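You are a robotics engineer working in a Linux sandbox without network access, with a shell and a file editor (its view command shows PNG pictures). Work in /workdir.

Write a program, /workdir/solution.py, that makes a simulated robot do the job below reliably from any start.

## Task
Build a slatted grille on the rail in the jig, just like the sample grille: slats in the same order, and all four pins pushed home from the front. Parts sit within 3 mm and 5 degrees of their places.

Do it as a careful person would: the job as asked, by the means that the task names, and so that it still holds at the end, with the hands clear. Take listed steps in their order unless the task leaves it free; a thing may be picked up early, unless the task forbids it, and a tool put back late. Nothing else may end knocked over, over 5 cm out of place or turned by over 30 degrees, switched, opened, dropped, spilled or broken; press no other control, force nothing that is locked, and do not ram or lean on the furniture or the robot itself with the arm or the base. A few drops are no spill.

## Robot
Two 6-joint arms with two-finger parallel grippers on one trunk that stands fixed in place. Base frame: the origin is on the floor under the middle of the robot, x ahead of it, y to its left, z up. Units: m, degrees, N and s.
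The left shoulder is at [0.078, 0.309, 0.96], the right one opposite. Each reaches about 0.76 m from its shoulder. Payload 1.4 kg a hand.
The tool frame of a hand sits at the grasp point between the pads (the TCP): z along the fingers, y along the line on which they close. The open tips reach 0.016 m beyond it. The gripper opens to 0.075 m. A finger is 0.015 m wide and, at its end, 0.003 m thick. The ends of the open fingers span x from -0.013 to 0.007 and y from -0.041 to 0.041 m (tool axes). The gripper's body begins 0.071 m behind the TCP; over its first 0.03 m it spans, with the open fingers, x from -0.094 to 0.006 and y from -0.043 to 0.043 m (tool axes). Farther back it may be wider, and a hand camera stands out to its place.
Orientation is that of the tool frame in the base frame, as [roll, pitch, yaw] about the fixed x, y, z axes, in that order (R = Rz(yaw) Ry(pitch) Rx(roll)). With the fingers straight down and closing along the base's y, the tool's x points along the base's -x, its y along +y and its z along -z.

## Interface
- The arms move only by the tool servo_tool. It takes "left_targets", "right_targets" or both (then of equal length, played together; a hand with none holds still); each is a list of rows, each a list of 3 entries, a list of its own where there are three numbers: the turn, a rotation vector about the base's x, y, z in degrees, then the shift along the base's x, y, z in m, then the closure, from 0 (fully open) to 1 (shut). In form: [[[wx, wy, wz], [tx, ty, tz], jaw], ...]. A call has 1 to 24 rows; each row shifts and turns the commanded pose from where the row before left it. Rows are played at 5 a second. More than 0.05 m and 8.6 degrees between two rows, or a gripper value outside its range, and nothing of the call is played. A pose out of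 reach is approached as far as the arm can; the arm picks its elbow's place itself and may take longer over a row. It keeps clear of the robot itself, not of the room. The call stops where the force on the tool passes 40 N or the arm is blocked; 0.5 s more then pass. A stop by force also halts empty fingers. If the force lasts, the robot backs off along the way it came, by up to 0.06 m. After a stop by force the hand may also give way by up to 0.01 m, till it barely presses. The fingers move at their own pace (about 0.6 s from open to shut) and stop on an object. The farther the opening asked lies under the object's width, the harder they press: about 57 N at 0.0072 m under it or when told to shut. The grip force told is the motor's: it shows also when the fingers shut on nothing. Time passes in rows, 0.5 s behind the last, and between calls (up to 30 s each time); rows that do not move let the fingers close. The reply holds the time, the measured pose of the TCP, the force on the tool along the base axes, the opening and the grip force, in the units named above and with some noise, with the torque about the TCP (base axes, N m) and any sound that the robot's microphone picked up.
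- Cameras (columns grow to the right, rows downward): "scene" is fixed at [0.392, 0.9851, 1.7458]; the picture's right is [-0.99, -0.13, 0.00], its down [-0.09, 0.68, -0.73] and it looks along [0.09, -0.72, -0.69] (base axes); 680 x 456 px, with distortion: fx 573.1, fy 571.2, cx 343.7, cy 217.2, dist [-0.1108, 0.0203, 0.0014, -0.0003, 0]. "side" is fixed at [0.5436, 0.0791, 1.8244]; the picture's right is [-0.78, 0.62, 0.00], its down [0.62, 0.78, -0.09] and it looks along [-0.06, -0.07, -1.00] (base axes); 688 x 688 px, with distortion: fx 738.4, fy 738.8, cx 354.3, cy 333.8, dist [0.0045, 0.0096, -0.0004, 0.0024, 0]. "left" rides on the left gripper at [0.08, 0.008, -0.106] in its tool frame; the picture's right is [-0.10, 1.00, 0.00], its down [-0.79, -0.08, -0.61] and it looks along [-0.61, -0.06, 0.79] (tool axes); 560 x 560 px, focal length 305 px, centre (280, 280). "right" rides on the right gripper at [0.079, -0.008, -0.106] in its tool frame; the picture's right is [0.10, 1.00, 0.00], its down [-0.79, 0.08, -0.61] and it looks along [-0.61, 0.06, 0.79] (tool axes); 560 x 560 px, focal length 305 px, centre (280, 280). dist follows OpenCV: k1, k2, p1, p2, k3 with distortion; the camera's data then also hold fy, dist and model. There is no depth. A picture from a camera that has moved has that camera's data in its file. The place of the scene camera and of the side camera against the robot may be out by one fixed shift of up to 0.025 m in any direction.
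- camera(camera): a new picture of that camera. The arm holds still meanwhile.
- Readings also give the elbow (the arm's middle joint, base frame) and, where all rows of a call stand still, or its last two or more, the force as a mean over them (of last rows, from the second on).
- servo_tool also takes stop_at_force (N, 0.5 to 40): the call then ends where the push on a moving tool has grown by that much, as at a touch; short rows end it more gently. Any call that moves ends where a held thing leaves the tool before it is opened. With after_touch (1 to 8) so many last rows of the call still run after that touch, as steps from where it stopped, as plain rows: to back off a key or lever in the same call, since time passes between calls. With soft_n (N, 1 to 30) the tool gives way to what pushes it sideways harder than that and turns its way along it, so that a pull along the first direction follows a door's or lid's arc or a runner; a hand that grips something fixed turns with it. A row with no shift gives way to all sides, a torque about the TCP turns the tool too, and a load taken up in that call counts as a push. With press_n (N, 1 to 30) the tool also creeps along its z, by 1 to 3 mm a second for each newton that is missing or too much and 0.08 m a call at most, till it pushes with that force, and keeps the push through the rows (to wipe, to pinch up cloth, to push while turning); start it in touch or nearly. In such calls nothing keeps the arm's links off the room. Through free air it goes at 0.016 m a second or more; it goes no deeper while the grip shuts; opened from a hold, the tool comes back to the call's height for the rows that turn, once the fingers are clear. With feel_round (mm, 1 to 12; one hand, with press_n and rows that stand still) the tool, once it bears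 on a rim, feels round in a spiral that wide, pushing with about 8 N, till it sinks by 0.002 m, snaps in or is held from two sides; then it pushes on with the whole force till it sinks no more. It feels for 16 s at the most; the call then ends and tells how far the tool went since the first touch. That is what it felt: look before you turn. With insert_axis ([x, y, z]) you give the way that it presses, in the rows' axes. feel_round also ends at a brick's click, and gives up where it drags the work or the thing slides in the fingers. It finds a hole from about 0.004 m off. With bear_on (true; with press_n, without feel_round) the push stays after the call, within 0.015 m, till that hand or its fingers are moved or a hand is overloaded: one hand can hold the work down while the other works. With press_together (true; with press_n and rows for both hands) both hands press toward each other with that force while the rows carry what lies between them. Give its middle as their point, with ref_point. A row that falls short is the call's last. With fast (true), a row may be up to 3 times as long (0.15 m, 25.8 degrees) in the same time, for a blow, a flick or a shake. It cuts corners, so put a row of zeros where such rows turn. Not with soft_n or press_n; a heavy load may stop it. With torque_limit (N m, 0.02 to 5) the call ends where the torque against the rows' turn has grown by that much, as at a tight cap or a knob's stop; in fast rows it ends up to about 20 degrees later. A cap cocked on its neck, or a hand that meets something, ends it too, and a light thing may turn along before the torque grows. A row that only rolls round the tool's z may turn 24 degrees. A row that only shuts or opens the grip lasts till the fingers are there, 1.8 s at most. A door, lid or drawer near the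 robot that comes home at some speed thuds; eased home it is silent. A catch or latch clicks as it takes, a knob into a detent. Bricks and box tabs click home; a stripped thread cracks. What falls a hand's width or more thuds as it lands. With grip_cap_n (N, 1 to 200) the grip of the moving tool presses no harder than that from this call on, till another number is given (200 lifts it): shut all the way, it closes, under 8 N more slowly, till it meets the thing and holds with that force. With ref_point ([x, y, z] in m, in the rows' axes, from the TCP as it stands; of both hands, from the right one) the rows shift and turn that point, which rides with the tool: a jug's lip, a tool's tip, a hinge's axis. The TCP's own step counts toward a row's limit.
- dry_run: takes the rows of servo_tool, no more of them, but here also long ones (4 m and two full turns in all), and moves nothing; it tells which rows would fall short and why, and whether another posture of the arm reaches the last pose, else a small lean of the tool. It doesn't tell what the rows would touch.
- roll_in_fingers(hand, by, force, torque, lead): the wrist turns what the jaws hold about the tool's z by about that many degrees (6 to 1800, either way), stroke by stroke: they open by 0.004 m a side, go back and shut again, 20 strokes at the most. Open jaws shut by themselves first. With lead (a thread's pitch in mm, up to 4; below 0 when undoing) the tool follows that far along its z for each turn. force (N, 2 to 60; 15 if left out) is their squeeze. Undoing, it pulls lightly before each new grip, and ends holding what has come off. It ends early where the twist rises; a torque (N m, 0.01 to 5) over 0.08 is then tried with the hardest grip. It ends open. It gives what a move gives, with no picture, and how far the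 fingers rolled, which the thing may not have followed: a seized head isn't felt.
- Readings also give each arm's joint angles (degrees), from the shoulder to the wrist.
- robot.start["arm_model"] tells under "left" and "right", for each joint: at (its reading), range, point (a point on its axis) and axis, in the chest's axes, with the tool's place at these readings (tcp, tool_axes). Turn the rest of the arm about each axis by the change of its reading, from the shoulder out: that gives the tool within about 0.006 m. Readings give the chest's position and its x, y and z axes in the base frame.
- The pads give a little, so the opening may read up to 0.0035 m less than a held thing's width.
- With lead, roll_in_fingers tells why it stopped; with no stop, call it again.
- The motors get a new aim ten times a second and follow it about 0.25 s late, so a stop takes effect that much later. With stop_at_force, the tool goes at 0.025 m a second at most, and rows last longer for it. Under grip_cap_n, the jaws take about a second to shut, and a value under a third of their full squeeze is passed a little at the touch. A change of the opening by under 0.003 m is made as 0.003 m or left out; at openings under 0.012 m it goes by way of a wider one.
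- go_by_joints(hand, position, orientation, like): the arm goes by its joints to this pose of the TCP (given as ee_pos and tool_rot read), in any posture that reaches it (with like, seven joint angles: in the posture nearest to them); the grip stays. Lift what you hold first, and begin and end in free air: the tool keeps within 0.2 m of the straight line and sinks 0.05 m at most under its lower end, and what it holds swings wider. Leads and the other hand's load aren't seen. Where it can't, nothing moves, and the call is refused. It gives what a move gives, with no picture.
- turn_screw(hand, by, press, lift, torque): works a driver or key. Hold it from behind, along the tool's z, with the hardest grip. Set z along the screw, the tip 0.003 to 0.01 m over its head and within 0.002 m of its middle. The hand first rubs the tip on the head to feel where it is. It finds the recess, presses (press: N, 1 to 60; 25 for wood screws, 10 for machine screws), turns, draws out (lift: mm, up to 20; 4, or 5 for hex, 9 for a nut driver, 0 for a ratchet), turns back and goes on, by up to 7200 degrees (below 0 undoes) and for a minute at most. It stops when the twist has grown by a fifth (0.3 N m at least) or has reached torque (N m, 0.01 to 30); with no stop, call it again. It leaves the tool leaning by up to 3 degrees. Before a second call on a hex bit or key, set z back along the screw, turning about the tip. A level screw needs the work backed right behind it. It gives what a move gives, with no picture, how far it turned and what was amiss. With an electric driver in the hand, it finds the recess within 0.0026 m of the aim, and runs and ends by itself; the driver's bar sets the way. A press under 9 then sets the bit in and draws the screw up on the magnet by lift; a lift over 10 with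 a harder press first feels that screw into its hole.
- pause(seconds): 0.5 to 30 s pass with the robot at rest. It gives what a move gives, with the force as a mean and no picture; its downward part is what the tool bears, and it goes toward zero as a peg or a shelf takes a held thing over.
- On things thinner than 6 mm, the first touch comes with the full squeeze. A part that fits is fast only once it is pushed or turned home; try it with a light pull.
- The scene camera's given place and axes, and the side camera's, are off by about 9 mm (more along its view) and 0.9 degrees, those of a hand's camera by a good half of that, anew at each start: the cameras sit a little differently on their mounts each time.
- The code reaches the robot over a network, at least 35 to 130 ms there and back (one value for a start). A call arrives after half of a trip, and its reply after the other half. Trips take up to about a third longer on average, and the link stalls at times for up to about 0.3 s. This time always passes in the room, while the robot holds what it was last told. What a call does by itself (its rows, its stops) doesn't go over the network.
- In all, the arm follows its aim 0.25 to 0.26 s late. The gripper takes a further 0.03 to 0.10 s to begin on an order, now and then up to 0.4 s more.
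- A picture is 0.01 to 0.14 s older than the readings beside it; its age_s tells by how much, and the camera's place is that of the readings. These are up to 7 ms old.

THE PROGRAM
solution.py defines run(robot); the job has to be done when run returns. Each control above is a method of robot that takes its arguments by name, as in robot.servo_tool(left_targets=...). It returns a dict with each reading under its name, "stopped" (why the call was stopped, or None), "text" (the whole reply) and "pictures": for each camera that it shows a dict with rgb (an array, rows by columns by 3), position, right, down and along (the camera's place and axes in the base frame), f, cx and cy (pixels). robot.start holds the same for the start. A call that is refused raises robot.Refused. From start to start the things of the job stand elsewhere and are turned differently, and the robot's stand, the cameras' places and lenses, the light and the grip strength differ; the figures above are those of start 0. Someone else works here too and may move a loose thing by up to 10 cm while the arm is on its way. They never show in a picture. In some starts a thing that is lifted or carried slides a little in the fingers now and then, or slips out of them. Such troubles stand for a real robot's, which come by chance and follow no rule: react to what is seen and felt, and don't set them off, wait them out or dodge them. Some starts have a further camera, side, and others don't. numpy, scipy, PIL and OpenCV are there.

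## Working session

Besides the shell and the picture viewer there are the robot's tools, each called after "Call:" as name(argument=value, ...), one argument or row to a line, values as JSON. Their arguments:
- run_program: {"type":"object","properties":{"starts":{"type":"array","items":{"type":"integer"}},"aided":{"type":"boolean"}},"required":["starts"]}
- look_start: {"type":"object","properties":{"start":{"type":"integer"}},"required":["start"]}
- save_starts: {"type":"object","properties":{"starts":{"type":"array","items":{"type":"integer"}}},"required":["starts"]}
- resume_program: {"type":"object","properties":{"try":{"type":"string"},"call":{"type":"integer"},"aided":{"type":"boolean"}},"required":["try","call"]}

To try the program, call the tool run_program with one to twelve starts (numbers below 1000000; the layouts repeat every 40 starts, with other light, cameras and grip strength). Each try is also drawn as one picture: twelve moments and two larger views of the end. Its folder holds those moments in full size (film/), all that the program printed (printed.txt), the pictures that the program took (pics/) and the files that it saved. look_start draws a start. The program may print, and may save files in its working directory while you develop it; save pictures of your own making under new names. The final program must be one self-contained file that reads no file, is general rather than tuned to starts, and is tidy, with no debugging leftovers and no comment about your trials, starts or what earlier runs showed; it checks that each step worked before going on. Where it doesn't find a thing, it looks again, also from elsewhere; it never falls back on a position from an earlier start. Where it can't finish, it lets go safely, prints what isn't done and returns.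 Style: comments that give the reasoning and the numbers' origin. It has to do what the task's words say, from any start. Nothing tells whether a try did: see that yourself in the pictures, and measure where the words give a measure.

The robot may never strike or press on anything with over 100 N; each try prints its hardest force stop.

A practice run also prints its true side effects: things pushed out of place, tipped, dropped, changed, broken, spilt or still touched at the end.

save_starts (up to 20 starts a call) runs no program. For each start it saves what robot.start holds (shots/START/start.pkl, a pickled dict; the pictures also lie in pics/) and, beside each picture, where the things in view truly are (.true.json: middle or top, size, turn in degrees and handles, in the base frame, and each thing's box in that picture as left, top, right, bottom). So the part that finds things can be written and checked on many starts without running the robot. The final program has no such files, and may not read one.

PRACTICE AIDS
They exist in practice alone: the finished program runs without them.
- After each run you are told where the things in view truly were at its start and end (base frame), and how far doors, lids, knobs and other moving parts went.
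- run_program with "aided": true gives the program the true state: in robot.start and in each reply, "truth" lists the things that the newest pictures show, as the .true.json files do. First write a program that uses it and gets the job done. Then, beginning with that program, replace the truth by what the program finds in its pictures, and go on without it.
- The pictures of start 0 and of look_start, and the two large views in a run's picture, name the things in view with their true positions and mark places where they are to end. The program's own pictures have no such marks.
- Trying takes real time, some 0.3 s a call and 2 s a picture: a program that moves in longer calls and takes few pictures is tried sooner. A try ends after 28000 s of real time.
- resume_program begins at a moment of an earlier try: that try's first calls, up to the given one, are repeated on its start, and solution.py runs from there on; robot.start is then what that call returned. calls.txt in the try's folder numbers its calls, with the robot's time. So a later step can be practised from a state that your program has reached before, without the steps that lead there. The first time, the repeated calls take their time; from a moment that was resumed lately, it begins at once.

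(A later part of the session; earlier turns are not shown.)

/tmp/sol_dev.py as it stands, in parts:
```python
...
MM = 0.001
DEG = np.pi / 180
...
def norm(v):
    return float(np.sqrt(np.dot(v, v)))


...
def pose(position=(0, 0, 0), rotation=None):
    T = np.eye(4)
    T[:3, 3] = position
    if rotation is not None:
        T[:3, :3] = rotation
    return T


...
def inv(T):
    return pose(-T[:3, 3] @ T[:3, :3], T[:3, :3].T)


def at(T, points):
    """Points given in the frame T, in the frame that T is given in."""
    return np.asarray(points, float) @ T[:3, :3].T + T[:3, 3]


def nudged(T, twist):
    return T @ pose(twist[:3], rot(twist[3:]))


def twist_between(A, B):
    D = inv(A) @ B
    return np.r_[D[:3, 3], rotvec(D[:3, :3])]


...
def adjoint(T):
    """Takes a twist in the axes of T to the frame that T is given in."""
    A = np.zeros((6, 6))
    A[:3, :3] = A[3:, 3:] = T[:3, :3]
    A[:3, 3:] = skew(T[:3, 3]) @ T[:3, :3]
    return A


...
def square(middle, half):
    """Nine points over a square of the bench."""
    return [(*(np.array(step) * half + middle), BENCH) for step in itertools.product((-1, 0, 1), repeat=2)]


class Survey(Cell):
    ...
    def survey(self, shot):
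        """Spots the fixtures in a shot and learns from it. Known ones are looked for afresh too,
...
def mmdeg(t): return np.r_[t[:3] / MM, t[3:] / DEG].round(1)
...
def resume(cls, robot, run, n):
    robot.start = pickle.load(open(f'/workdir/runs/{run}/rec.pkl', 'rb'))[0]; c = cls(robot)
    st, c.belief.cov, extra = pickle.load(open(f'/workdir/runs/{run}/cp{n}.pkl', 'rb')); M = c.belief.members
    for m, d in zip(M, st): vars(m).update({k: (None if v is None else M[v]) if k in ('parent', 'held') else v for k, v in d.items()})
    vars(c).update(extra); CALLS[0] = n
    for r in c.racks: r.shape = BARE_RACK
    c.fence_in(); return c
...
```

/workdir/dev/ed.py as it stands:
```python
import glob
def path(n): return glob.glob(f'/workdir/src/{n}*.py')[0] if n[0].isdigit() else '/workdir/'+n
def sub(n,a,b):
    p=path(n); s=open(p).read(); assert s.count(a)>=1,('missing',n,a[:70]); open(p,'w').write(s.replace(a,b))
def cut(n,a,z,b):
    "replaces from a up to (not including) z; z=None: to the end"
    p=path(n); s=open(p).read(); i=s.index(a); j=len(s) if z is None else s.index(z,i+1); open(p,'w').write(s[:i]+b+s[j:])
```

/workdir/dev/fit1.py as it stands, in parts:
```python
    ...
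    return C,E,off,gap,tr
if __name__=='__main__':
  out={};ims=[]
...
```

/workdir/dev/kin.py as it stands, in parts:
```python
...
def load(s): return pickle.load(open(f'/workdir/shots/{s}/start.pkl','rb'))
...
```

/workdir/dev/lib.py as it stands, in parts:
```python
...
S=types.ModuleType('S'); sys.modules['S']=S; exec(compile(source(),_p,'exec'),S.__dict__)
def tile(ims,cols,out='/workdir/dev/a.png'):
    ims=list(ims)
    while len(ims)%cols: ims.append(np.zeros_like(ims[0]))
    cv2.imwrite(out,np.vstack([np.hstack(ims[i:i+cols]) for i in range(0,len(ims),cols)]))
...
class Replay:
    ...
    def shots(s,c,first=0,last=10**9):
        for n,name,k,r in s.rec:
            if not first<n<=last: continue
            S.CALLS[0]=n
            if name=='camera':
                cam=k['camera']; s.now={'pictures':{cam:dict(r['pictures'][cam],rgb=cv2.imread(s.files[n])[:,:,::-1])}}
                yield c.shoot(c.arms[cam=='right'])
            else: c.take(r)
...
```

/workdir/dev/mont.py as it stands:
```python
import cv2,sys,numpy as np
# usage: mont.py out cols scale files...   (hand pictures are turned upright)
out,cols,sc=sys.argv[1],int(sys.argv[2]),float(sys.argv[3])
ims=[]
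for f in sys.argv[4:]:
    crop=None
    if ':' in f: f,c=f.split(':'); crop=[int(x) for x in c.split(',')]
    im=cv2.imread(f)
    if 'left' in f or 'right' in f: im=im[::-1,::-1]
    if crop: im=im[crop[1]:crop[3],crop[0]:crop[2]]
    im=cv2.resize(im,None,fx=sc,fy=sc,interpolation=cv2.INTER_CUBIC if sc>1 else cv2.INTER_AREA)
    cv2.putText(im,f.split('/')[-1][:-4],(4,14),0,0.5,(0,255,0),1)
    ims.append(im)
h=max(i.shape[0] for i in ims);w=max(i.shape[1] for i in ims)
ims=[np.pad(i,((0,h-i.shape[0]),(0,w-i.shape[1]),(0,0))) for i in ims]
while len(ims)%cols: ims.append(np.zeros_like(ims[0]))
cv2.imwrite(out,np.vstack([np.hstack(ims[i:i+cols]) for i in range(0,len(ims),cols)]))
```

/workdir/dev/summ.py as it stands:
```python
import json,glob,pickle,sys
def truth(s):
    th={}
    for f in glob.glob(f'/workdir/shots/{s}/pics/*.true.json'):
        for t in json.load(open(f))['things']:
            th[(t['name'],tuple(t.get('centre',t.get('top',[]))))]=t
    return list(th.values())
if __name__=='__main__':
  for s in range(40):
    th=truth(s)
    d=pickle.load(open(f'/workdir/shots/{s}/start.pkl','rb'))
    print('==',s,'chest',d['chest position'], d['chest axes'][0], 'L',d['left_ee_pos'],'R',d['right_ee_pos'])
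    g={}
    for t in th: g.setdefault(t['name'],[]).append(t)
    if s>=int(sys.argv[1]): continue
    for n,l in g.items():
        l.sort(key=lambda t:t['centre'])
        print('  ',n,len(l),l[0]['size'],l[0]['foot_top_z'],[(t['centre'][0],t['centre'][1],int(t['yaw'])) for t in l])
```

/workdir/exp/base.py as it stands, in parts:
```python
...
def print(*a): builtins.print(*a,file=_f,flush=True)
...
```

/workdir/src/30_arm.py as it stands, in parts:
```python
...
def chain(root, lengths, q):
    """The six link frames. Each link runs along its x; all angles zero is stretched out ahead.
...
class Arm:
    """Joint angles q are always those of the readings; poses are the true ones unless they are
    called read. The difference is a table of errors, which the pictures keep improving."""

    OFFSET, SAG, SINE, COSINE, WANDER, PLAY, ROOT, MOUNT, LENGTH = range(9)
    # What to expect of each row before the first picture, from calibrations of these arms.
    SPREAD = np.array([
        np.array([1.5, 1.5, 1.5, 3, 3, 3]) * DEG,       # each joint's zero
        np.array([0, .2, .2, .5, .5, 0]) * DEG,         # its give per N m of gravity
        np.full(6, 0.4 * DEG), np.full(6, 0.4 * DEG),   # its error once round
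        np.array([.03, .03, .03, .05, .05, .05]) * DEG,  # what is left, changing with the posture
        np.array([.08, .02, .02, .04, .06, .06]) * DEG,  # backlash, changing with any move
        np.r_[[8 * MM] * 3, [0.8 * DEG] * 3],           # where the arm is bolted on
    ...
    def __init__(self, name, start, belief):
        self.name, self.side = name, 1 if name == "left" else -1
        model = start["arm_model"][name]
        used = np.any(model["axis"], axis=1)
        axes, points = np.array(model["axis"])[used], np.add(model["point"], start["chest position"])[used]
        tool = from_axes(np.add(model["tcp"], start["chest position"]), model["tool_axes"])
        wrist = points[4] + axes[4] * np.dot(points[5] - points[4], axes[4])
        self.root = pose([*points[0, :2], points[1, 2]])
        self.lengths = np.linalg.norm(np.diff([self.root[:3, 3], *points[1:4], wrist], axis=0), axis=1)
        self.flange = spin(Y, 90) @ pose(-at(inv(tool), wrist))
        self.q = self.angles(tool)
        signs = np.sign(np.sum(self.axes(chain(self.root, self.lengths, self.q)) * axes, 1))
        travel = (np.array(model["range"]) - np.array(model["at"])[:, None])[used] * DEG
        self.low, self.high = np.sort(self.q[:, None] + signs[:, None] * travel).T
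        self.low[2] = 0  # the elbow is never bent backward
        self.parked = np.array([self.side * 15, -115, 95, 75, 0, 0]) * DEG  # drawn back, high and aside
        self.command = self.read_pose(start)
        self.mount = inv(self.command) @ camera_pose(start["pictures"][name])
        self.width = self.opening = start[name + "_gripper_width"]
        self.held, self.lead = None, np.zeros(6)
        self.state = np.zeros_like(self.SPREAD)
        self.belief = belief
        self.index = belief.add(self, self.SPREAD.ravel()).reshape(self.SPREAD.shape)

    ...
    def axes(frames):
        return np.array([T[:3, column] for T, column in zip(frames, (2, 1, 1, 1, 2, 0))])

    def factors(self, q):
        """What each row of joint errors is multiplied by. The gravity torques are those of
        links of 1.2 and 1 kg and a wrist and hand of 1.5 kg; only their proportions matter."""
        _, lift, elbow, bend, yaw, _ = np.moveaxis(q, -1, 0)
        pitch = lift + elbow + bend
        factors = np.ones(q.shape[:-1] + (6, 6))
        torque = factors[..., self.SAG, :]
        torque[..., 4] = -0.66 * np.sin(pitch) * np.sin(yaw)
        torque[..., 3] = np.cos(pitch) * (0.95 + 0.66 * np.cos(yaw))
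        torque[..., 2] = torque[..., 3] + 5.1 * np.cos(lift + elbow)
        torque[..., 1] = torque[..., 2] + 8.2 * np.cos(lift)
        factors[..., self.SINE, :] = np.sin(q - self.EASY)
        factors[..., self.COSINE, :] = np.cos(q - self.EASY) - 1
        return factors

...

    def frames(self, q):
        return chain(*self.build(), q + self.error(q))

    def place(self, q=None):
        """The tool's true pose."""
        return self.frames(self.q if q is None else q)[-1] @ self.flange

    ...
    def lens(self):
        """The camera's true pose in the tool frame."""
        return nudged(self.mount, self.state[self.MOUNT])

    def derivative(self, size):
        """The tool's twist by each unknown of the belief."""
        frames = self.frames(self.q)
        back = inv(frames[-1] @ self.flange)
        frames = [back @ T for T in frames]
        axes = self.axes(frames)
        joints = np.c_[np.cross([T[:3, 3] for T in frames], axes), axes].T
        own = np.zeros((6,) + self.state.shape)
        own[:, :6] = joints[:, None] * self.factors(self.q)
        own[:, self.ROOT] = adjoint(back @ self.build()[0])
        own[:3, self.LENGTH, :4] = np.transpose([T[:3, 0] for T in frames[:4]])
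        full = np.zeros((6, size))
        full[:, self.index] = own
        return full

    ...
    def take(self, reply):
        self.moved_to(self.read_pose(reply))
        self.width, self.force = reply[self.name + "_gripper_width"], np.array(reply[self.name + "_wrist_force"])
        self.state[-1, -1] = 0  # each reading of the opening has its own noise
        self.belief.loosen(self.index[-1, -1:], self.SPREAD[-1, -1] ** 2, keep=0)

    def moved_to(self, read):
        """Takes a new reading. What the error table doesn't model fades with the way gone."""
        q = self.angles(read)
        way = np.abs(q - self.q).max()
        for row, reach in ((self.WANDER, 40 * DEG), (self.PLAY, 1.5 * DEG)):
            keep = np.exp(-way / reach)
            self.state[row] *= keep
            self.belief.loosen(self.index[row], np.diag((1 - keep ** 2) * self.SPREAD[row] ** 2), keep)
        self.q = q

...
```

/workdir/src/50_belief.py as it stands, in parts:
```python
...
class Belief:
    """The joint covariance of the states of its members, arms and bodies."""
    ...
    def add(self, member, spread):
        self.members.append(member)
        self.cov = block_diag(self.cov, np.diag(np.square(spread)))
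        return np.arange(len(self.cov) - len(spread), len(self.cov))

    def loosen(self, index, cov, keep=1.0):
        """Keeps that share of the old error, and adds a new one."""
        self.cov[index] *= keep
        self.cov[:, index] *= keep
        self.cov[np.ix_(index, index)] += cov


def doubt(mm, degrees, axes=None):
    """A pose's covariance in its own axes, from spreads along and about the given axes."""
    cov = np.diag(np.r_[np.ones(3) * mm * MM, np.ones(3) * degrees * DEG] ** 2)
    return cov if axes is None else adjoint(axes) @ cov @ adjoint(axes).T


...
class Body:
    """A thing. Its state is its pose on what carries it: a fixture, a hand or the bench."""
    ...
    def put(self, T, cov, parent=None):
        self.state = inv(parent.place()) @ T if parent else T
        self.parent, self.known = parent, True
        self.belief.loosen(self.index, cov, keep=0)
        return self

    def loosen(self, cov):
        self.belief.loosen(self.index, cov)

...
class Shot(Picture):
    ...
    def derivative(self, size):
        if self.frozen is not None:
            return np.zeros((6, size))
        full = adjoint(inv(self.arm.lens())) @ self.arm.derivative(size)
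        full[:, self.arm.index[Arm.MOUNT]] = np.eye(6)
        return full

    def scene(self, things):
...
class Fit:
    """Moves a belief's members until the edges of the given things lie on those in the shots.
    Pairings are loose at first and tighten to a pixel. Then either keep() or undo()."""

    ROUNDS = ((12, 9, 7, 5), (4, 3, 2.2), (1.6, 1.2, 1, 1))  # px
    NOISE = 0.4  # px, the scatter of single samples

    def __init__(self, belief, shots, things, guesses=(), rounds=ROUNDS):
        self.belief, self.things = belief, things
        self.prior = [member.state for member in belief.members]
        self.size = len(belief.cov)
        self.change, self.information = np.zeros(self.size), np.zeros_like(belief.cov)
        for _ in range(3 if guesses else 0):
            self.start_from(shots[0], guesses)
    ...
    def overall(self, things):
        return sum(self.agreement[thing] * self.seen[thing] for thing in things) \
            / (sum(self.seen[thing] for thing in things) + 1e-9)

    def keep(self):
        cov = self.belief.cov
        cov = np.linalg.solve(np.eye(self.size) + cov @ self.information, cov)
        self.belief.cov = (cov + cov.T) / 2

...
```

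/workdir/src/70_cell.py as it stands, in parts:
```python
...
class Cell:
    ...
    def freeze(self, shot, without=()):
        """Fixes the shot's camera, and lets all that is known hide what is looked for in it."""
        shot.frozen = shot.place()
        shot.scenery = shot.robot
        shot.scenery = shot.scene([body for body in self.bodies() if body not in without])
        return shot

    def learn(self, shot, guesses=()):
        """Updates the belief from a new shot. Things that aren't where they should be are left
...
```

Call:
run_program(
  starts=[2,17],
  aided=true,
)

```text
start 2: the program ran to its end; ended at 472 s after 255 calls; force stops 0; side effects: none; picture: runs/014_start2/film.png
truly, at the start (base frame, m): grille stile middle [0.251, -0.079, 0.749], turned 10.0 degrees; grille stile middle [0.363, -0.015, 0.749], turned 6.0 degrees; white slat middle [0.255, -0.3, 0.754], turned -90.0 degrees; beech slat middle [0.255, 0.24, 0.758], turned -90.0 degrees; walnut slat middle [0.407, -0.3, 0.754], turned -90.0 degrees; beech slat middle [0.293, 0.24, 0.758], turned -90.0 degrees; white slat middle [0.293, -0.3, 0.754], turned -90.0 degrees; beech slat middle [0.331, 0.24, 0.758], turned -90.0 degrees; white slat middle [0.331, -0.3, 0.754], turned -90.0 degrees; beech slat middle [0.369, 0.24, 0.758], turned -90.0 degrees; walnut slat middle [0.445, -0.3, 0.754], turned -90.0 degrees; beech slat middle [0.407, 0.24, 0.758], turned -90.0 degrees; white slat middle [0.369, -0.3, 0.754], turned -90.0 degrees; top grille rail middle [0.629, -0.283, 0.756], turned -58.0 degrees; walnut pin middle [0.52, 0.307, 0.757], turned -90.0 degrees; walnut pin middle [0.52, 0.262, 0.757], turned -90.0 degrees
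truly, at the end (base frame, m): grille stile middle [0.251, -0.079, 0.749], turned 10.0 degrees; grille stile middle [0.363, -0.015, 0.749], turned 6.0 degrees; white slat middle [0.255, -0.3, 0.754], turned -90.0 degrees; beech slat middle [0.255, 0.24, 0.758], turned -90.0 degrees; walnut slat middle [0.407, -0.3, 0.754], turned -90.0 degrees; beech slat middle [0.293, 0.24, 0.758], turned -90.0 degrees; white slat middle [0.293, -0.3, 0.754], turned -90.0 degrees; beech slat middle [0.331, 0.24, 0.758], turned -90.0 degrees; white slat middle [0.331, -0.3, 0.754], turned -90.0 degrees; beech slat middle [0.369, 0.24, 0.758], turned -90.0 degrees; walnut slat middle [0.445, -0.3, 0.754], turned -90.0 degrees; beech slat middle [0.407, 0.24, 0.758], turned -90.0 degrees; white slat middle [0.369, -0.3, 0.754], turned -90.0 degrees; top grille rail middle [0.629, -0.283, 0.756], turned -58.0 degrees; walnut pin middle [0.52, 0.307, 0.757], turned -90.0 degrees; walnut pin middle [0.52, 0.262, 0.757], turned -90.0 degrees

start 17: the program ran to its end; ended at 483 s after 248 calls; force stops 0; side effects: none; picture: runs/014_start17/film.png
truly, at the start (base frame, m): grille stile middle [0.304, 0.042, 0.749], turned -12.0 degrees; grille stile middle [0.415, -0.002, 0.749], turned -1.0 degrees; white slat middle [0.305, -0.25, 0.754], turned -90.0 degrees; beech slat middle [0.305, 0.29, 0.758], turned -90.0 degrees; walnut slat middle [0.457, -0.25, 0.754], turned -90.0 degrees; beech slat middle [0.343, 0.29, 0.758], turned -90.0 degrees; white slat middle [0.343, -0.25, 0.754], turned -90.0 degrees; beech slat middle [0.381, 0.29, 0.758], turned -90.0 degrees; white slat middle [0.381, -0.25, 0.754], turned -90.0 degrees; beech slat middle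 [0.419, 0.29, 0.758], turned -90.0 degrees; walnut slat middle [0.495, -0.25, 0.754], turned -90.0 degrees; beech slat middle [0.457, 0.29, 0.758], turned -90.0 degrees; white slat middle [0.419, -0.25, 0.754], turned -90.0 degrees; top grille rail middle [0.709, -0.12, 0.756], turned -62.0 degrees; walnut pin middle [0.57, 0.358, 0.757], turned -90.0 degrees; walnut pin middle [0.57, 0.313, 0.757], turned -90.0 degrees
truly, at the end (base frame, m): grille stile middle [0.304, 0.042, 0.749], turned -12.0 degrees; grille stile middle [0.415, -0.002, 0.749], turned -1.0 degrees; white slat middle [0.305, -0.25, 0.754], turned -90.0 degrees; beech slat middle [0.305, 0.29, 0.758], turned -90.0 degrees; walnut slat middle [0.457, -0.25, 0.754], turned -90.0 degrees; beech slat middle [0.343, 0.29, 0.758], turned -90.0 degrees; white slat middle [0.343, -0.25, 0.754], turned -90.0 degrees; beech slat middle [0.381, 0.29, 0.758], turned -90.0 degrees; white slat middle [0.381, -0.25, 0.754], turned -90.0 degrees; beech slat middle [0.419, 0.29, 0.758], turned -90.0 degrees; walnut slat middle [0.495, -0.25, 0.754], turned -90.0 degrees; beech slat middle [0.457, 0.29, 0.758], turned -90.0 degrees; white slat middle [0.419, -0.25, 0.754], turned -90.0 degrees; top grille rail middle [0.709, -0.12, 0.756], turned -62.0 degrees; walnut pin middle [0.57, 0.358, 0.757], turned -90.0 degrees; walnut pin middle [0.57, 0.313, 0.757], turned -90.0 degrees
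```

```bash
cd /workdir; for s in 2 17; do grep -cE "SURPRISE" runs/014_start$s/out.txt; grep -E "real|Error|no place|no free|CHECK" runs/014_start$s/out.txt | cut -c1-100; done; grep -E "SURPRISE|pic" runs/014_start2/out.txt | sed -n 28,62p | cut -c1-120
```

```text
35
[55] CHECKPOINT survey
[255] CHECKPOINT end
[255] real 419 cpu 76
58
[46] CHECKPOINT survey
[248] CHECKPOINT end
[248] real 456 cpu 82
[55]  pic r cam [-0.6  0.3  0.4  0.1 -0.  -0.1] F:0.77 F:1.00 ji:0.98 ra:0.95 wasl:0.93 wasl:0.81
[58]   SURPRISE [0.32 0.92]
[58]  pic l cam [ 3.5 -3.2 -1.4  1.1  0.1  0.6] F:0.90 F:0.93 ji:0.96 sagr:0.92 ra:0.89 ra:0.57 pibl:0.98 st:0.82 st:0.9
[60]   SURPRISE [0.74 0.99]
[60]  pic l cam [ 0.9 -2.8 -1.2  0.6  0.5 -0.3] F:0.94 F:0.98 ra:0.98 besl:1.00 besl:1.00 besl:1.00 besl:1.00 besl:1.00
[62]  pic l cam [-1.7 -2.1 -1.2  0.4 -0.3 -0.3] F:0.91 F:0.95 ji:0.96 ra:0.77 st:0.98 st:0.87 besl:1.00 besl:0.91 besl:0
[64]   SURPRISE [0.84 0.96]
[64]  pic l cam [-2.3 -1.6 -1.   0.4 -0.6 -0.6] F:0.92 F:0.95 sagr:0.71 ra:0.94 pibl:0.97 besl:1.00 besl:1.00 besl:1.00 
[66]  pic l cam [ 0.2  0.1  0.6 -0.  -0.2 -0.3] F:0.94 F:0.94 sagr:0.84 ra:0.93 pibl:0.94 besl:1.00 besl:0.99 besl:1.00 
[68]   SURPRISE [0.42 0.94]
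[68]  pic l cam [ 4.6 -5.6 -5.8  2.  -0.1  0.5] F:0.95 F:0.96 ji:0.90 sagr:0.95 ra:0.95 ra:0.78 st:0.97 st:0.91 tora:1.0
[70]  pic l cam [ 1.2 -0.6  0.5  0.3  0.   0.2] F:0.96 F:0.97 ji:0.93 sagr:0.93 ra:0.97 pibl:0.95 tora:0.99 besl:1.00 be
[72]   SURPRISE [0.71 0.95]
[72]  pic l cam [-3.9 -1.2 -0.3  0.1 -0.7 -0.4] F:0.95 F:0.99 sagr:0.92 ra:0.99 pibl:0.96 besl:1.00 besl:1.00 pi:0.91 pi
[74]   SURPRISE [0.31 0.96]
[74]  pic l cam [ 6.7 -1.8 -1.6  0.5  0.7  0.9] F:0.95 F:0.97 ji:0.93 sagr:0.98 tora:0.98
[76]  pic l cam [ 0.9  0.1 -1.1  0.2 -0.1  0.1] F:0.94 F:0.96 ji:0.90 ra:0.95 whsl:0.97 whsl:1.00 wasl:0.93
[78]  pic l cam [ 2.6 -1.  -1.3  0.1  0.3  0.2] F:0.91 F:0.96 ji:0.99 ra:0.83 whsl:1.00 whsl:1.00 whsl:0.82 whsl:0.97 wa
[80]  pic l cam [ 0.6  0.5  0.4 -0.3  0.1 -0.1] F:0.96 F:0.93 ji:0.96 ra:0.83 st:0.98 tora:0.98 whsl:0.99 whsl:0.98 whsl
[82]   SURPRISE [0.63 0.93]
[82]  pic l cam [-3.2 -2.4 -2.4  0.5 -0.8 -0.3] F:0.94 F:0.97 ji:0.95 sagr:0.75 ra:0.81 tora:0.98 whsl:0.92 whsl:0.97 wa
[84]  pic l cam [-2.4 -0.7 -0.8  0.1 -0.2 -0.3] F:0.95 F:1.00 ji:0.90 sagr:0.92 tora:1.00
[86]   SURPRISE [0.85 0.96]
[86]  pic l cam [-3.4 -4.1 -1.1  0.1 -0.7  0.3] F:0.96 F:0.97 ji:0.96 sagr:0.99 ra:0.94 tora:0.98 wasl:0.90
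[88]  pic l cam [-1.3 -1.2 -0.9  0.  -0.2  0.1] F:0.93 F:0.97 ji:0.95 sagr:0.93 tora:0.98
[90]   SURPRISE [0.81 0.95]
[90]  pic l cam [-2.3 -1.2 -0.8 -0.1 -0.5 -0.2] F:0.88 F:0.86 ji:0.95 sagr:0.97 ra:0.78 st:0.96 tora:0.96 besl:0.98 besl
[92]   SURPRISE [0.85 0.93]
[92]  pic l cam [-2.4 -2.7 -0.1  0.3 -0.   0. ] F:0.89 F:0.87 sagr:0.83 ra:0.86 pibl:0.99 besl:0.88 besl:1.00 besl:1.00 
[94]  pic l cam [-0.2 -1.9 -1.1  0.4 -0.1 -0.1] F:0.95 F:0.89 ra:0.78 pibl:0.99 besl:0.98 besl:0.93 besl:0.96 besl:1.00 
[96]  pic l cam [ 1.7 -0.8 -0.4  0.1  0.3  0.7] F:0.81 F:0.95 ji:0.96 ra:0.91 ra:0.80 st:0.97 st:0.89 tora:0.95 besl:0.9
[98]  pic l cam [ 1.  -2.5 -0.3  0.4  0.2  0.5] F:0.91 F:0.95 ji:0.97 ra:0.87 tora:0.98 whsl:0.95 whsl:0.85 whsl:0.89 wh
[100]  pic l cam [-0.1 -1.1  0.8  0.6 -0.3  0.5] F:0.94 F:0.96 ji:0.94 sagr:0.99 ra:0.84 tora:0.93 whsl:0.97 whsl:0.93 w
[102]   SURPRISE [0.88 0.96]
[102]  pic l cam [ 1.8 -1.6 -0.8  0.5  0.2 -0.1] F:0.96 F:1.00 ji:0.98 sagr:0.91 ra:0.85 pibl:1.00 st:0.99 st:0.95 tora:
```

```bash
cd /workdir && cat > dev/cal0.py <<'E'
# free camera poses (true base frame) for each picture of a run
from lib import *
from S import *
import summ
run=sys.argv[1]; R=Replay(run); c=S.Survey(R); S.log_shot=lambda *a:None
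cps=sorted(int(os.path.basename(f)[2:-4]) for f in glob.glob(R.dir+'/cp*.pkl'))
c=S.resume(S.Survey,R,run,cps[0])
th=summ.truth(int(run.split('start')[1])%40); b=min(t['centre'] for t in th if t['name']=='white slat'); o=np.array([b[0],b[1]+.27,.74])
true={c.jig:o+(.19,0,0),c.block:o+(.265,.27,0)}
for r in c.racks: true[r]=o+(.095,.27*np.sign(r.place()[1,3]-c.jig.place()[1,3]),0)
class Cam:
    corrected=staticmethod(nudged)
out=[]
for shot in R.shots(c,cps[0]):
    a=shot.arm; c.learn(shot)
    vis=[f for f in true if shot.seen.get(f,0)>8 and shot.agreement[f]>.7]
    if not vis: continue
    f0=max(vis,key=lambda f:shot.seen[f])
    B=Belief(); cam=Cam(); cam.state=pose(true[f0])@inv(f0.place())@shot.place(); cam.index=B.add(cam,np.r_[[.004]*3,[.015]*3])
    c.freeze(shot,without=list(true)); shot.place=lambda:cam.state; shot.derivative=lambda n:np.eye(6,n)
    th=[]
    for f in true: x=Body(f.kind,B).put(pose(true[f]),doubt(.01,.001)); x.shape=f.shape; th.append(x)
    f=Fit(B,[shot],th,rounds=((3,2.5,2),(1.6,1.2,1,1))); f.keep()
    out.append((a.name,S.CALLS[0],a.q.copy(),cam.state,B.cov[:6,:6],f.overall(th)))
pickle.dump((R.start,out),open(f'/workdir/dev/cal_{run}.pkl','wb')); print(len(out),np.round([o[-1] for o in out],2))
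E
(./py dev/cal0.py 014_start2 & ./py dev/cal0.py 014_start17; wait)
```

```text
88 [0.92 0.98 0.94 0.95 0.94 0.92 0.95 0.97 0.93 0.92 0.87 0.92 0.91 0.92 0.96 0.97 0.93 0.91 0.94 0.92 0.94 0.92 0.95 0.95 0.93 0.93 0.97 0.94 0.91 0.91 0.92 0.96 0.93 0.91 0.95 0.96 0.84 0.82 0.96
 0.91 0.85 0.87 0.92 0.87 0.89 0.9  0.88 0.95 0.85 0.87 0.95 0.91 0.94 0.96 0.88 0.89 0.9  0.9  0.96 0.93 0.89 0.82 0.9  0.86 0.93 0.86 0.95 0.86 0.92 0.98 0.95 0.92 0.85 0.91 0.83 0.9  0.82 0.84
 0.89 0.91 0.91 0.99 0.9  0.82 0.9  0.88 0.93 0.89]
90 [0.96 0.92 0.97 0.98 0.93 0.93 0.95 0.92 0.93 0.99 0.88 0.9  0.92 0.95 0.91 0.92 0.94 0.95 0.82 0.92 0.95 0.94 0.91 0.97 0.92 0.93 0.94 0.94 0.97 0.93 0.96 0.91 0.93 0.94 0.97 0.99 0.86 0.9  0.95
 0.85 0.95 0.86 0.79 0.95 0.96 0.91 0.87 0.86 0.92 0.9  0.83 0.91 0.94 0.95 0.84 0.84 0.83 0.86 0.9  0.91 0.89 0.89 0.9  0.83 0.92 0.84 0.95 0.96 0.91 0.87 0.93 0.95 0.88 0.91 0.89 0.85 0.91 0.61
 0.9  0.85 0.85 0.82 0.89 0.89 0.94 0.98 0.81 0.87 0.96 0.85]
```

```bash
cd /workdir && cat > dev/cal1.py <<'E'
from lib import *
from S import *
from scipy.optimize import least_squares
np.set_printoptions(precision=2,suppress=True,linewidth=200)
def data():
    for f in sorted(glob.glob('/workdir/dev/cal_*.pkl')):
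        st,out=pickle.load(open(f,'rb'))
        for n in('left','right'):
            yield f[-12:-4]+n[0],Arm(n,st,Belief()),[o for o in out if o[0]==n and o[-1]>.8]
def torq(a,q):
    F=chain(a.root,a.lengths,q); A=a.axes(F); tool=F[-1]@a.flange
    ms=[(1,1.2,at(F[1],(.13,0,0))),(2,1.,at(F[2],(.125,0,0))),(3,.47,at(F[3],(.06,0,.05))),(4,.4,at(F[4],(.03,0,0))),(5,.7,at(tool,(-.035,0,-.11)))]
    return np.array([sum(m*9.8*np.cross(p-F[j][:3,3],-Z)@A[j] for k,m,p in ms if k>=j) for j in range(6)])
def fit(a,D,feats,cart=None,geo=False,show=False):
    Q=np.array([d[2] for d in D]); Tq=np.array([torq(a,q) for q in Q]); dq=np.sign(Q-np.roll(Q,1,0))
    fs={'1':(Q*0+1,3),'t':(Tq,1),'s':(np.sin(Q-a.EASY),2),'c':(np.cos(Q-a.EASY)-1,2),'s2':(np.sin(2*Q),1),'c2':(np.cos(2*Q),1),'s3':(np.sin(3*Q),1),'c3':(np.cos(3*Q),1),'b':(np.tanh(Tq/.1),1),'d':(dq,.3),'l':(Q-a.EASY,2)}
    Fm=np.array([fs[k][0] for k in feats]); sp=np.r_[np.repeat([fs[k][1] for k in feats],6)*DEG,[.02]*3,[.03]*3,[.008]*3,[.01]*3,[.002]*4]
    nf=6*len(feats); n0=len(sp)
    if geo: sp=np.r_[sp,np.tile(np.r_[[.003]*3,[.02]*3],5)]
    W=[np.linalg.inv(np.linalg.cholesky(d[4]+doubt(.2,.04))) for d in D]
    def res(x,raw=False):
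        p=x*sp; E=np.einsum('fnj,fj->nj',Fm,p[:nf].reshape(-1,6)); root=nudged(a.root,p[nf:nf+6]); m=a.flange@nudged(a.mount,p[nf+6:nf+12]); r=[]
        G=[nudged(np.eye(4),g) for g in p[n0:].reshape(-1,6)]
        for q,d,w in zip(Q+E,D,W):
            F=chain(root,a.lengths+p[nf+12:nf+16],q); T=F[-1]
            if geo:
                T=F[0]
                for k in range(5): T=T@G[k]@inv(F[k])@F[k+1]
            r.append(twist_between(T@m@pose((0,0,.15)),d[3]@pose((0,0,.15))) if raw else w@twist_between(d[3],T@m))
        return np.array(r) if raw else np.r_[np.ravel(r),x]
    s=least_squares(res,np.zeros(len(sp)),method='lm',max_nfev=4*(len(sp)+1)); r=res(s.x,True); p=s.x*sp
    if show:
        for k,v in zip(feats,p[:nf].reshape(-1,6)): print('     ',k,v/DEG)
        print('      root',mmdeg(p[nf:nf+6]),'mount',mmdeg(p[nf+6:nf+12]),'len',p[nf+12:nf+16]/MM)
        for g in p[n0:].reshape(-1,6): print('      geo',mmdeg(g))
    return f'{np.sqrt(np.mean(r[:,:3]**2))/MM:.2f}/{np.sqrt(np.mean(r[:,3:]**2))/DEG:.2f}/{2*s.cost:.0f}'
if __name__=='__main__':
    for feats,geo in (('1 t',0),('1 t s c',0),('1 t b',0),('1 t d',0),('1 t b d',0),('1 t s2 c2',0),('1 t s c s2 c2',0),('1 t',1)):
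        print(feats,geo,[fit(a,D,feats.split(),geo=geo) for n,a,D in data()],flush=True)
E
time ./py dev/cal1.py
```

```text
1 t 0 ['0.75/0.17/1140', '0.73/0.14/1192', '0.85/0.17/1517', '0.82/0.18/1872']
1 t s c 0 ['0.74/0.16/1052', '0.73/0.13/1081', '0.83/0.16/1410', '0.80/0.15/1560']
1 t b 0 ['0.75/0.17/1126', '0.73/0.13/1072', '0.83/0.17/1434', '0.81/0.17/1698']
1 t d 0 ['0.63/0.16/782', '0.67/0.13/878', '0.64/0.15/779', '0.59/0.15/1012']
1 t b d 0 ['0.63/0.15/764', '0.67/0.12/788', '0.62/0.16/715', '0.57/0.14/890']
1 t s2 c2 0 ['0.74/0.17/1087', '0.73/0.13/1101', '0.83/0.16/1370', '0.82/0.16/1639']
1 t s c s2 c2 0 ['0.74/0.16/1018', '0.68/0.13/970', '0.82/0.16/1262', '0.78/0.15/1483']
1 t 1 ['0.74/0.17/1093', '0.72/0.14/1055', '0.81/0.18/1416', '0.81/0.17/1787']
real	0m16.992s
user	0m16.969s
sys	0m0.116s
```

```bash
cd /workdir && cat > /tmp/a.py <<'E'
from cal1 import *
for n,a,D in data(): print(n,len(D),fit(a,D,'1 t d'.split(),show=True))
E
./py /tmp/a.py
```

```text
      1 [ 0.28  0.67 -0.38  1.79 -2.    0.59]
      t [0.   0.04 0.04 0.46 1.09 0.35]
      d [-0.09 -0.02 -0.02 -0.   -0.03 -0.04]
      root [ 8.3  2.3 -1.4  0.1 -1.1  0.1] mount [ 2.4  3.8  3.6  0.3 -0.1 -0.1] len [-0.56  0.    0.24 -0.04]
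_start17l 45 0.63/0.16/782
      1 [ 0.22  0.19  0.48  0.32 -0.46  1.62]
      t [0.   0.05 0.02 0.47 0.98 0.31]
      d [-0.07 -0.02 -0.02 -0.03 -0.04 -0.04]
      root [ 4.  -2.5 -2.1  0.2 -1.   0.1] mount [-6.3 -4.4  5.6  0.1  0.2  0.3] len [ 0.34 -0.04 -0.19 -0.22]
_start17r 43 0.67/0.13/878
      1 [-0.09 -0.13  0.16 -0.38  0.25 -1.12]
      t [0.   0.05 0.05 0.51 0.85 0.8 ]
      d [-0.13 -0.02  0.   -0.01 -0.05 -0.01]
      root [ 0.5  0.   1.2 -0.  -0.7 -0. ] mount [-0.7 -2.4  1.7  0.  -0.1 -0.1] len [ 0.69 -0.79  0.53  0.19]
4_start2l 44 0.64/0.15/779
      1 [ 0.05  0.22  0.02  1.94 -0.71 -1.38]
      t [ 0.    0.06  0.03  0.52  0.92 -0.1 ]
      d [-0.13 -0.02 -0.   -0.04 -0.   -0.04]
      root [ 7.7  2.2 -3.5 -0.1 -1.1  0. ] mount [ 1.1 -1.2  4.4  0.1 -0.  -0.1] len [ 0.96 -0.9  -0.18  0.11]
4_start2r 44 0.59/0.15/1012
```

```bash
cd /workdir && cat > dev/cal2.py <<'E'
from cal1 import *
def build(a,D):
    Q=np.array([d[2] for d in D]); Tq=np.array([torq(a,q) for q in Q]); dq=np.sign(Q-np.roll(Q,1,0))
    J=[];r=[];W=[];G=[];P=[];Mo=[]
    for q,d in zip(Q,D):
        F=chain(a.root,a.lengths,q); tool=F[-1]@a.flange; cam=tool@a.mount; mid=nudged(cam,twist_between(cam,d[3])/2); b=inv(mid); j={}
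        for k,(T,col) in enumerate(zip(F,(2,1,1,1,2,0))):
            A=adjoint(b@T)
            for c in range(3): j[f'J{k+1}'+('' if c==col else 'xyz'[c])]=A[:,3+c]
        for nm,T in(('root',a.root),('cam',cam),('W',pose(tool[:3,3]))):
            for c,v in zip(('x','y','z','rx','ry','rz'),adjoint(b@T).T): j[nm+c]=v
        J.append(j); r.append(twist_between(mid,d[3])-twist_between(mid,cam)); W.append(np.linalg.inv(np.linalg.cholesky(d[4]+doubt(.3,.05)))); G.append(tool[2,:3]); P.append(tool[:3,3])
    W=np.array(W); G=np.array(G); P=np.array(P); P-=P.mean(0)
    J={k:np.array([j[k] for j in J]) for k in J[0]}
    f={'1':np.ones(len(Q)),'time':np.linspace(-1,1,len(Q))}
    for k in range(6):
        f[f't{k+1}']=Tq[:,k]; f[f'b{k+1}']=np.tanh(Tq[:,k]/.1); f[f'd{k+1}']=dq[:,k]
        for m in(1,2,3): f[f's{m}q{k+1}']=np.sin(m*Q[:,k]); f[f'c{m}q{k+1}']=np.cos(m*Q[:,k])
    for k in range(3): f['g'+'xyz'[k]]=G[:,k]; f['p'+'xyz'[k]]=P[:,k]
    return J,f,W,np.array(r),Q
B=[build(a,D) for n,a,D in data()]
def solve(b,terms):
    J,f,W,r,Q=b; A=np.stack([J[j]*f[k][:,None] for j,k in terms],-1); WA=(W@A).reshape(-1,len(terms)); y=(W@r[...,None]).ravel()
    x=np.linalg.solve(WA.T@WA+np.eye(len(terms))/.03**2,WA.T@y); return np.sum((y-WA@x)**2),x,r-A@x
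six=('x','y','z','rx','ry','rz')
terms=[(f'J{k}','1') for k in range(1,7)]+[(n+c,'1') for n in('root','cam') for c in six]+[(f'J{k}',f't{k}') for k in range(2,7)]+[(f'J{k}',f'd{k}') for k in range(1,7)]
if __name__=='__main__':
  for it in range(6):
    base=[solve(b,terms)[0] for b in B]; print(np.round(base))
    C=sorted((sum(solve(b,terms+[(j,k)])[0] for b in B),j,k) for j in B[0][0] for k in B[0][1])
    for s,j,k in C[:3]: print('   ',round(s),j,k,np.array([solve(b,terms+[(j,k)])[1][-1] for b in B])/DEG)
    terms.append(C[0][1:])
E
time ./py dev/cal2.py
```

```text
[521. 563. 575. 680.]
    2200 J4 b4 [0.06 0.16 0.13 0.15]
    2251 J2x c3q2 [-0.02 -0.18 -0.03 -0.08]
    2254 J3z c3q2 [-0.04 -0.12 -0.02 -0.1 ]
[514. 512. 542. 632.]
    2109 J2x c3q2 [-0.02 -0.19 -0.02 -0.08]
    2110 J3z c3q2 [-0.04 -0.12 -0.02 -0.11]
    2120 J1 c3q2 [-0.01 -0.17 -0.05 -0.08]
[513. 440. 541. 615.]
    2045 J2z s3q2 [-0.03 -0.03 -0.01 -0.13]
    2049 Wrz t2 [0.02 0.01 0.   0.01]
    2050 Wrz 1 [ 0.17  0.09  0.01 -0.03]
[511. 438. 541. 556.]
    1984 Wrz 1 [ 0.17  0.1   0.01 -0.  ]
    1984 Wrz b2 [ 0.17  0.1   0.01 -0.  ]
    1984 Wrz b3 [ 0.17  0.1   0.01 -0.  ]
[464. 424. 540. 556.]
    1940 camrx s2q4 [-0.04 -0.07  0.02  0.07]
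    1943 camz s2q4 [0.02 0.   0.03 0.  ]
    1944 camy s1q4 [ 0.02  0.03 -0.   -0.02]
[457. 408. 539. 537.]
    1901 camz s2q4 [0.02 0.   0.03 0.  ]
    1902 J5y d2 [0.04 0.01 0.06 0.01]
    1905 Wx s3q4 [0.03 0.01 0.   0.01]
real	0m6.536s
user	0m6.649s
sys	0m0.080s
```

```bash
cd /workdir && cat > /tmp/a.py <<'E'
from cal2 import *
from scipy.optimize import minimize
terms=[t for t in terms if t[1][0]!='d']+[('J4','b4'),('J5','b5'),('J6','b6')]
DD=[D for n,a,D in data()]
def nll(p,show=False):
    tot=0
    for b,D in zip(B,DD):
        J=np.stack([b[0][f'J{k}'] for k in range(1,7)],-1)*p[:6]*DEG
        C=J@J.transpose(0,2,1)+np.array([d[4] for d in D])*p[6]**2+doubt(p[7],p[8])
        W=np.linalg.inv(np.linalg.cholesky(C)); s,x,r=solve((b[0],b[1],W,b[3],b[4]),terms); tot+=s*1.1+np.linalg.slogdet(C)[1].sum()
        if show: print('off',x[:6]/DEG,mmdeg(x[6:12]),mmdeg(x[12:18]),'\n   t',x[18:23]/DEG,'b',x[23:]/DEG)
    return tot
r=minimize(nll,np.r_[[.1]*6,1,.2,.03],method='Powell',options=dict(xtol=1e-2,ftol=1e-4)); print(np.abs(r.x).round(3).tolist()); nll(r.x,True)
E
./py /tmp/a.py
```

```text
[0.133, 0.013, 0.0, 0.036, 0.006, 0.053, 1.907, 0.316, 0.019]
off [ 0.2   0.39 -0.13  1.75 -1.98  0.3 ] [ 8.5  2.1 -1.7  0.1 -1.   0.2] [ 3.   3.8  3.5  0.3 -0.2  0.2] 
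   t [0.05 0.01 0.47 0.9  0.4 ] b [0.06 0.02 0.04]
off [ 0.15  0.04  0.53  0.36 -0.44  0.88] [ 4.6 -2.3 -2.5  0.2 -1.   0.2] [-4.6 -4.1  5.3  0.  -0.3  0.9] 
   t [ 0.04  0.03  0.29  0.23 -0.23] b [0.16 0.18 0.12]
off [-0.07  0.17  0.14 -0.43  0.23 -0.6 ] [ 1.  -0.1  0.5 -0.  -0.8 -0.1] [-1.8 -2.3  1.6  0.   0.3 -0.5] 
   t [0.04 0.03 0.4  0.67 0.03] b [0.12 0.09 0.12]
off [ 0.02  0.53 -0.08  1.84 -0.65 -0.73] [ 7.6  2.3 -3.3 -0.1 -1.1  0. ] [-0.4 -1.3  4.5  0.1  0.4 -0.6] 
   t [0.04 0.03 0.36 0.52 0.56] b [0.18 0.12 0.03]
```

```bash
cd /workdir && cat > /tmp/e.py <<'E'
from ed import *
cut('30','    OFFSET, SAG, SINE','    SURPRISE','''    OFFSET, SAG, FLOP, WANDER, PLAY, ROOT, MOUNT, JITTER = range(8)
    # What to expect of each row before the first picture, from calibrations of these arms.
    SPREAD = np.array([
        np.array([.5, .8, .8, 2.5, 2.5, 2.5]) * DEG,      # each joint's zero
        np.array([0, .015, .015, .1, .25, .3]) * DEG,     # its give per N m of gravity
        np.array([0, 0, 0, .05, .06, .06]) * DEG,         # its backlash, as gravity takes that up
        np.array([.03, .03, .03, .05, .05, .05]) * DEG,   # what is left, changing with the posture
        np.array([.13, .02, .02, .05, .05, .06]) * DEG,   # loose backlash, changing with any move
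        np.r_[[6 * MM] * 3, [0.4 * DEG] * 3],             # where the arm is bolted on
        np.r_[4 * MM, 4 * MM, 7 * MM, [0.45 * DEG] * 3],  # the camera on its mount
        np.array([.25, .25, .25, 0, 0, .3]) * MM])        # each picture's own shift; last, the opening
    USUAL = np.zeros_like(SPREAD)
    USUAL[[SAG, FLOP, ROOT]] = np.array([[0, .042, .03, .38, .55, .2], [0, 0, 0, .13, .1, .08],
                                         [0, 0, 0, 0, -0.9, 0]]) * DEG
''')
sub('30','self.state = np.zeros_like(self.SPREAD)','self.state = self.USUAL.copy()')
cut('30','        _, lift, elbow, bend, yaw, _ =','    def frames','''        _, lift, elbow, bend, yaw, roll = np.moveaxis(q, -1, 0)
        pitch = lift + elbow + bend
        factors = np.ones(q.shape[:-1] + (5, 6))
        torque = factors[..., self.SAG, :]
        torque[..., 5] = 0.06 * (np.cos(pitch) * np.sin(roll) - np.sin(pitch) * np.sin(yaw) * np.cos(roll))
        torque[..., 4] = -0.5 * np.sin(pitch) * np.sin(yaw)
        torque[..., 3] = np.cos(pitch) * (1.07 + 0.5 * np.cos(yaw)) + 0.23 * np.sin(pitch)
        torque[..., 2] = torque[..., 3] + 5.1 * np.cos(lift + elbow)
        torque[..., 1] = torque[..., 2] + 8.2 * np.cos(lift)
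        factors[..., self.FLOP, :] = np.tanh(torque / 0.1)
        return factors

    def error(self, q):
        return np.sum(self.factors(q) * self.state[:5], -2)

    def build(self):
        return nudged(self.root, self.state[self.ROOT]), self.lengths

''')
sub('30','own[:, :6] = joints','own[:, :5] = joints')
sub('30','''        own[:3, self.LENGTH, :4] = np.transpose([T[:3, 0] for T in frames[:4]])
''','')
sub('30','return nudged(self.mount, self.state[self.MOUNT])','return nudged(self.mount, self.state[self.MOUNT]) @ pose(self.state[self.JITTER, :3])')
sub('30','''        self.state[-1, -1] = 0  # each reading of the opening has its own noise
        self.belief.loosen(self.index[-1, -1:], self.SPREAD[-1, -1] ** 2, keep=0)
''','')
sub('30','''        for row, reach in ((self.WANDER, 40 * DEG), (self.PLAY, 1.5 * DEG)):
            keep = np.exp(-way / reach)
''','''        for row, keep in ((self.WANDER, np.exp(-way / 40)), (self.PLAY, np.exp(-way)), (self.JITTER, 0)):
''')
sub('30','way = np.abs(q - self.q).max()','way = np.abs(q - self.q).max() / DEG')
sub('50','''        full[:, self.arm.index[Arm.MOUNT]] = np.eye(6)
''','''        full[:, self.arm.index[Arm.MOUNT]] = np.eye(6)
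        full[:3, self.arm.index[Arm.JITTER, :3]] = np.eye(3)
''')
sub('50','NOISE = 0.4','NOISE = 0.8')
E
./py /tmp/e.py
cat > /tmp/a.py <<'E'
from cal1 import *
n,a,D=next(data())
for d in D[:6]: print(torq(a,d[2]),a.factors(d[2])[1])
E
./py /tmp/a.py
cat > dev/rp2.py <<'E'
# replays a calibration run through the filter
from lib import *
from S import *
run=sys.argv[1]; R=Replay(run); c=S.Survey(R); S.draw=lambda *a:None
for kv in sys.argv[2:]: exec(kv)
n0=min(int(os.path.basename(f)[2:-4]) for f in glob.glob(R.dir+'/cp*.pkl')); E=[];N=[]
for shot in R.shots(c):
    a=shot.arm; T0=inv(c.jig.place())@a.place(); n=len(c.belief.cov); L=a.derivative(n)-adjoint(inv(T0))@c.jig.derivative(n); C=L@c.belief.cov@L.T
    if S.CALLS[0]<=14: c.survey(shot)
    else: c.learn(shot)
    d=twist_between(T0,inv(c.jig.place())@a.place())
    if S.CALLS[0]>n0: E.append(norm(d[:3])/MM); N.append(d@np.linalg.solve(C,d))
print(np.round(E,1),'rms',np.sqrt(np.mean(np.square(E))),'nees',np.mean(N),np.median(N),open('out.txt').read().count('SURP'),c.jig.place()[:3,3])
for a in c.arms: print((a.state[0]/DEG).round(2),mmdeg(a.state[a.ROOT]),mmdeg(a.state[a.MOUNT]))
E
(./py dev/rp2.py 014_start2 & ./py dev/rp2.py 014_start17; wait)
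```

```text
[ 0.    8.44  4.29 -0.44  0.23 -0.  ] [ 1.    8.48  4.32 -0.4   0.19  0.03]
[ 0.    7.95  4.43 -0.27  0.2  -0.02] [ 1.    7.96  4.43 -0.26  0.14  0.02]
[ 0.   10.85  5.14  0.19  0.23 -0.01] [ 1.   10.84  5.12  0.17  0.17 -0.  ]
[ 0.   12.22  5.8   0.86 -0.04 -0.02] [ 1.   12.24  5.8   0.87  0.01  0.02]
[ 0.   10.2   6.4   1.29 -0.02 -0.04] [ 1.   10.18  6.38  1.28  0.02  0.04]
[ 0.    9.72  5.98  0.93 -0.17 -0.03] [ 1.    9.77  6.02  0.97 -0.15 -0.  ]
[5.8 2.6 1.2 3.6 3.4 1.6 0.9 2.9 1.4 1.7 2.1 2.  2.4 1.1 5.7 0.6 1.9 1.5 2.6 2.1 1.9 1.8 1.8 2.6 6.1 3.8 3.3 1.9 2.2 4.5 3.  2.8 1.3 3.6 5.8 3.3 1.7 1.2 0.8 1.7 0.3 0.8 0.5 1.9 1.2 1.7 2.  4.1 3.4
 2.2 0.7 3.8 1.9 2.  1.2 1.6 1.7 1.  1.1 1.5 2.  1.5 0.9 1.9 1.1 0.6 1.  0.7 0.5 0.5 1.9 2.7 0.8 0.8 2.2 0.6 0.5 2.2 0.5 1.  0.8 2.3 1.8 3.5 1.5 0.8 4.8 2.9 3.2 1.6] rms 2.4193802914305556 nees 17.432909574900577 8.607491693749633 14 [0.4844 0.0174 0.74  ]
[-0.01 -0.31  0.13  2.48 -2.08  1.46] [ 2.4  1.4 -7.8  0.1 -1.2 -0. ] [ 0.6  8.4  2.6  0.1  0.4 -0.7]
[-0.14 -0.54  1.06  0.6  -0.39  0.73] [-7.   0.7 -5.4  0.1 -1.1 -0.1] [-4.5 -1.2  4.5  0.  -0.4  1. ]
[1.1 3.1 1.  0.9 1.2 1.4 0.6 1.9 2.6 1.9 0.9 0.7 3.2 2.5 3.6 4.4 1.8 1.6 1.3 1.8 1.5 1.9 1.7 2.9 4.6 3.5 2.8 4.9 4.2 1.9 1.6 4.8 0.9 1.2 1.7 4.1 2.2 0.5 2.6 1.3 0.8 0.9 1.4 1.  2.2 1.8 1.7 0.9 1.
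 2.7 0.5 0.9 1.2 0.3 0.8 2.6 1.7 2.3 4.6 2.  4.5 1.3 1.1 3.8 3.6 2.5 0.9 1.8 2.  1.6 1.3 2.1 1.8 1.2 2.5 3.1 0.9 2.5 2.5 1.  0.7 1.7 0.5 6.7 2.9 2.2 1.5 1.4 4.5 2.4] rms 2.412841994719226 nees 22.093600987027845 9.380438722622436 11 [ 0.4391 -0.0312  0.74  ]
[-0.32 -0.94  0.49  0.11  0.27 -0.16] [ 0.5 -1.5 -5.7 -0.  -0.8 -0.2] [-2.8  2.4 -0.1 -0.   0.5 -0.9]
[-0.26 -0.28  0.47  2.09 -0.67 -2.26] [ 1.9  5.6 -6.7 -0.1 -1.  -0.2] [ 2.3  1.4  3.8 -0.  -0.5  0.5]
```

```bash
cd /workdir && F=$(grep HAND runs/014_start2/out.txt | sed 's/\[\([0-9]*\)\].*/\1/' | awk '{printf "runs/014_start2/o%04d.jpg ",$1}'); python3 dev/mont.py dev/a.png 6 0.25 $F
```

```text
(no output)
```

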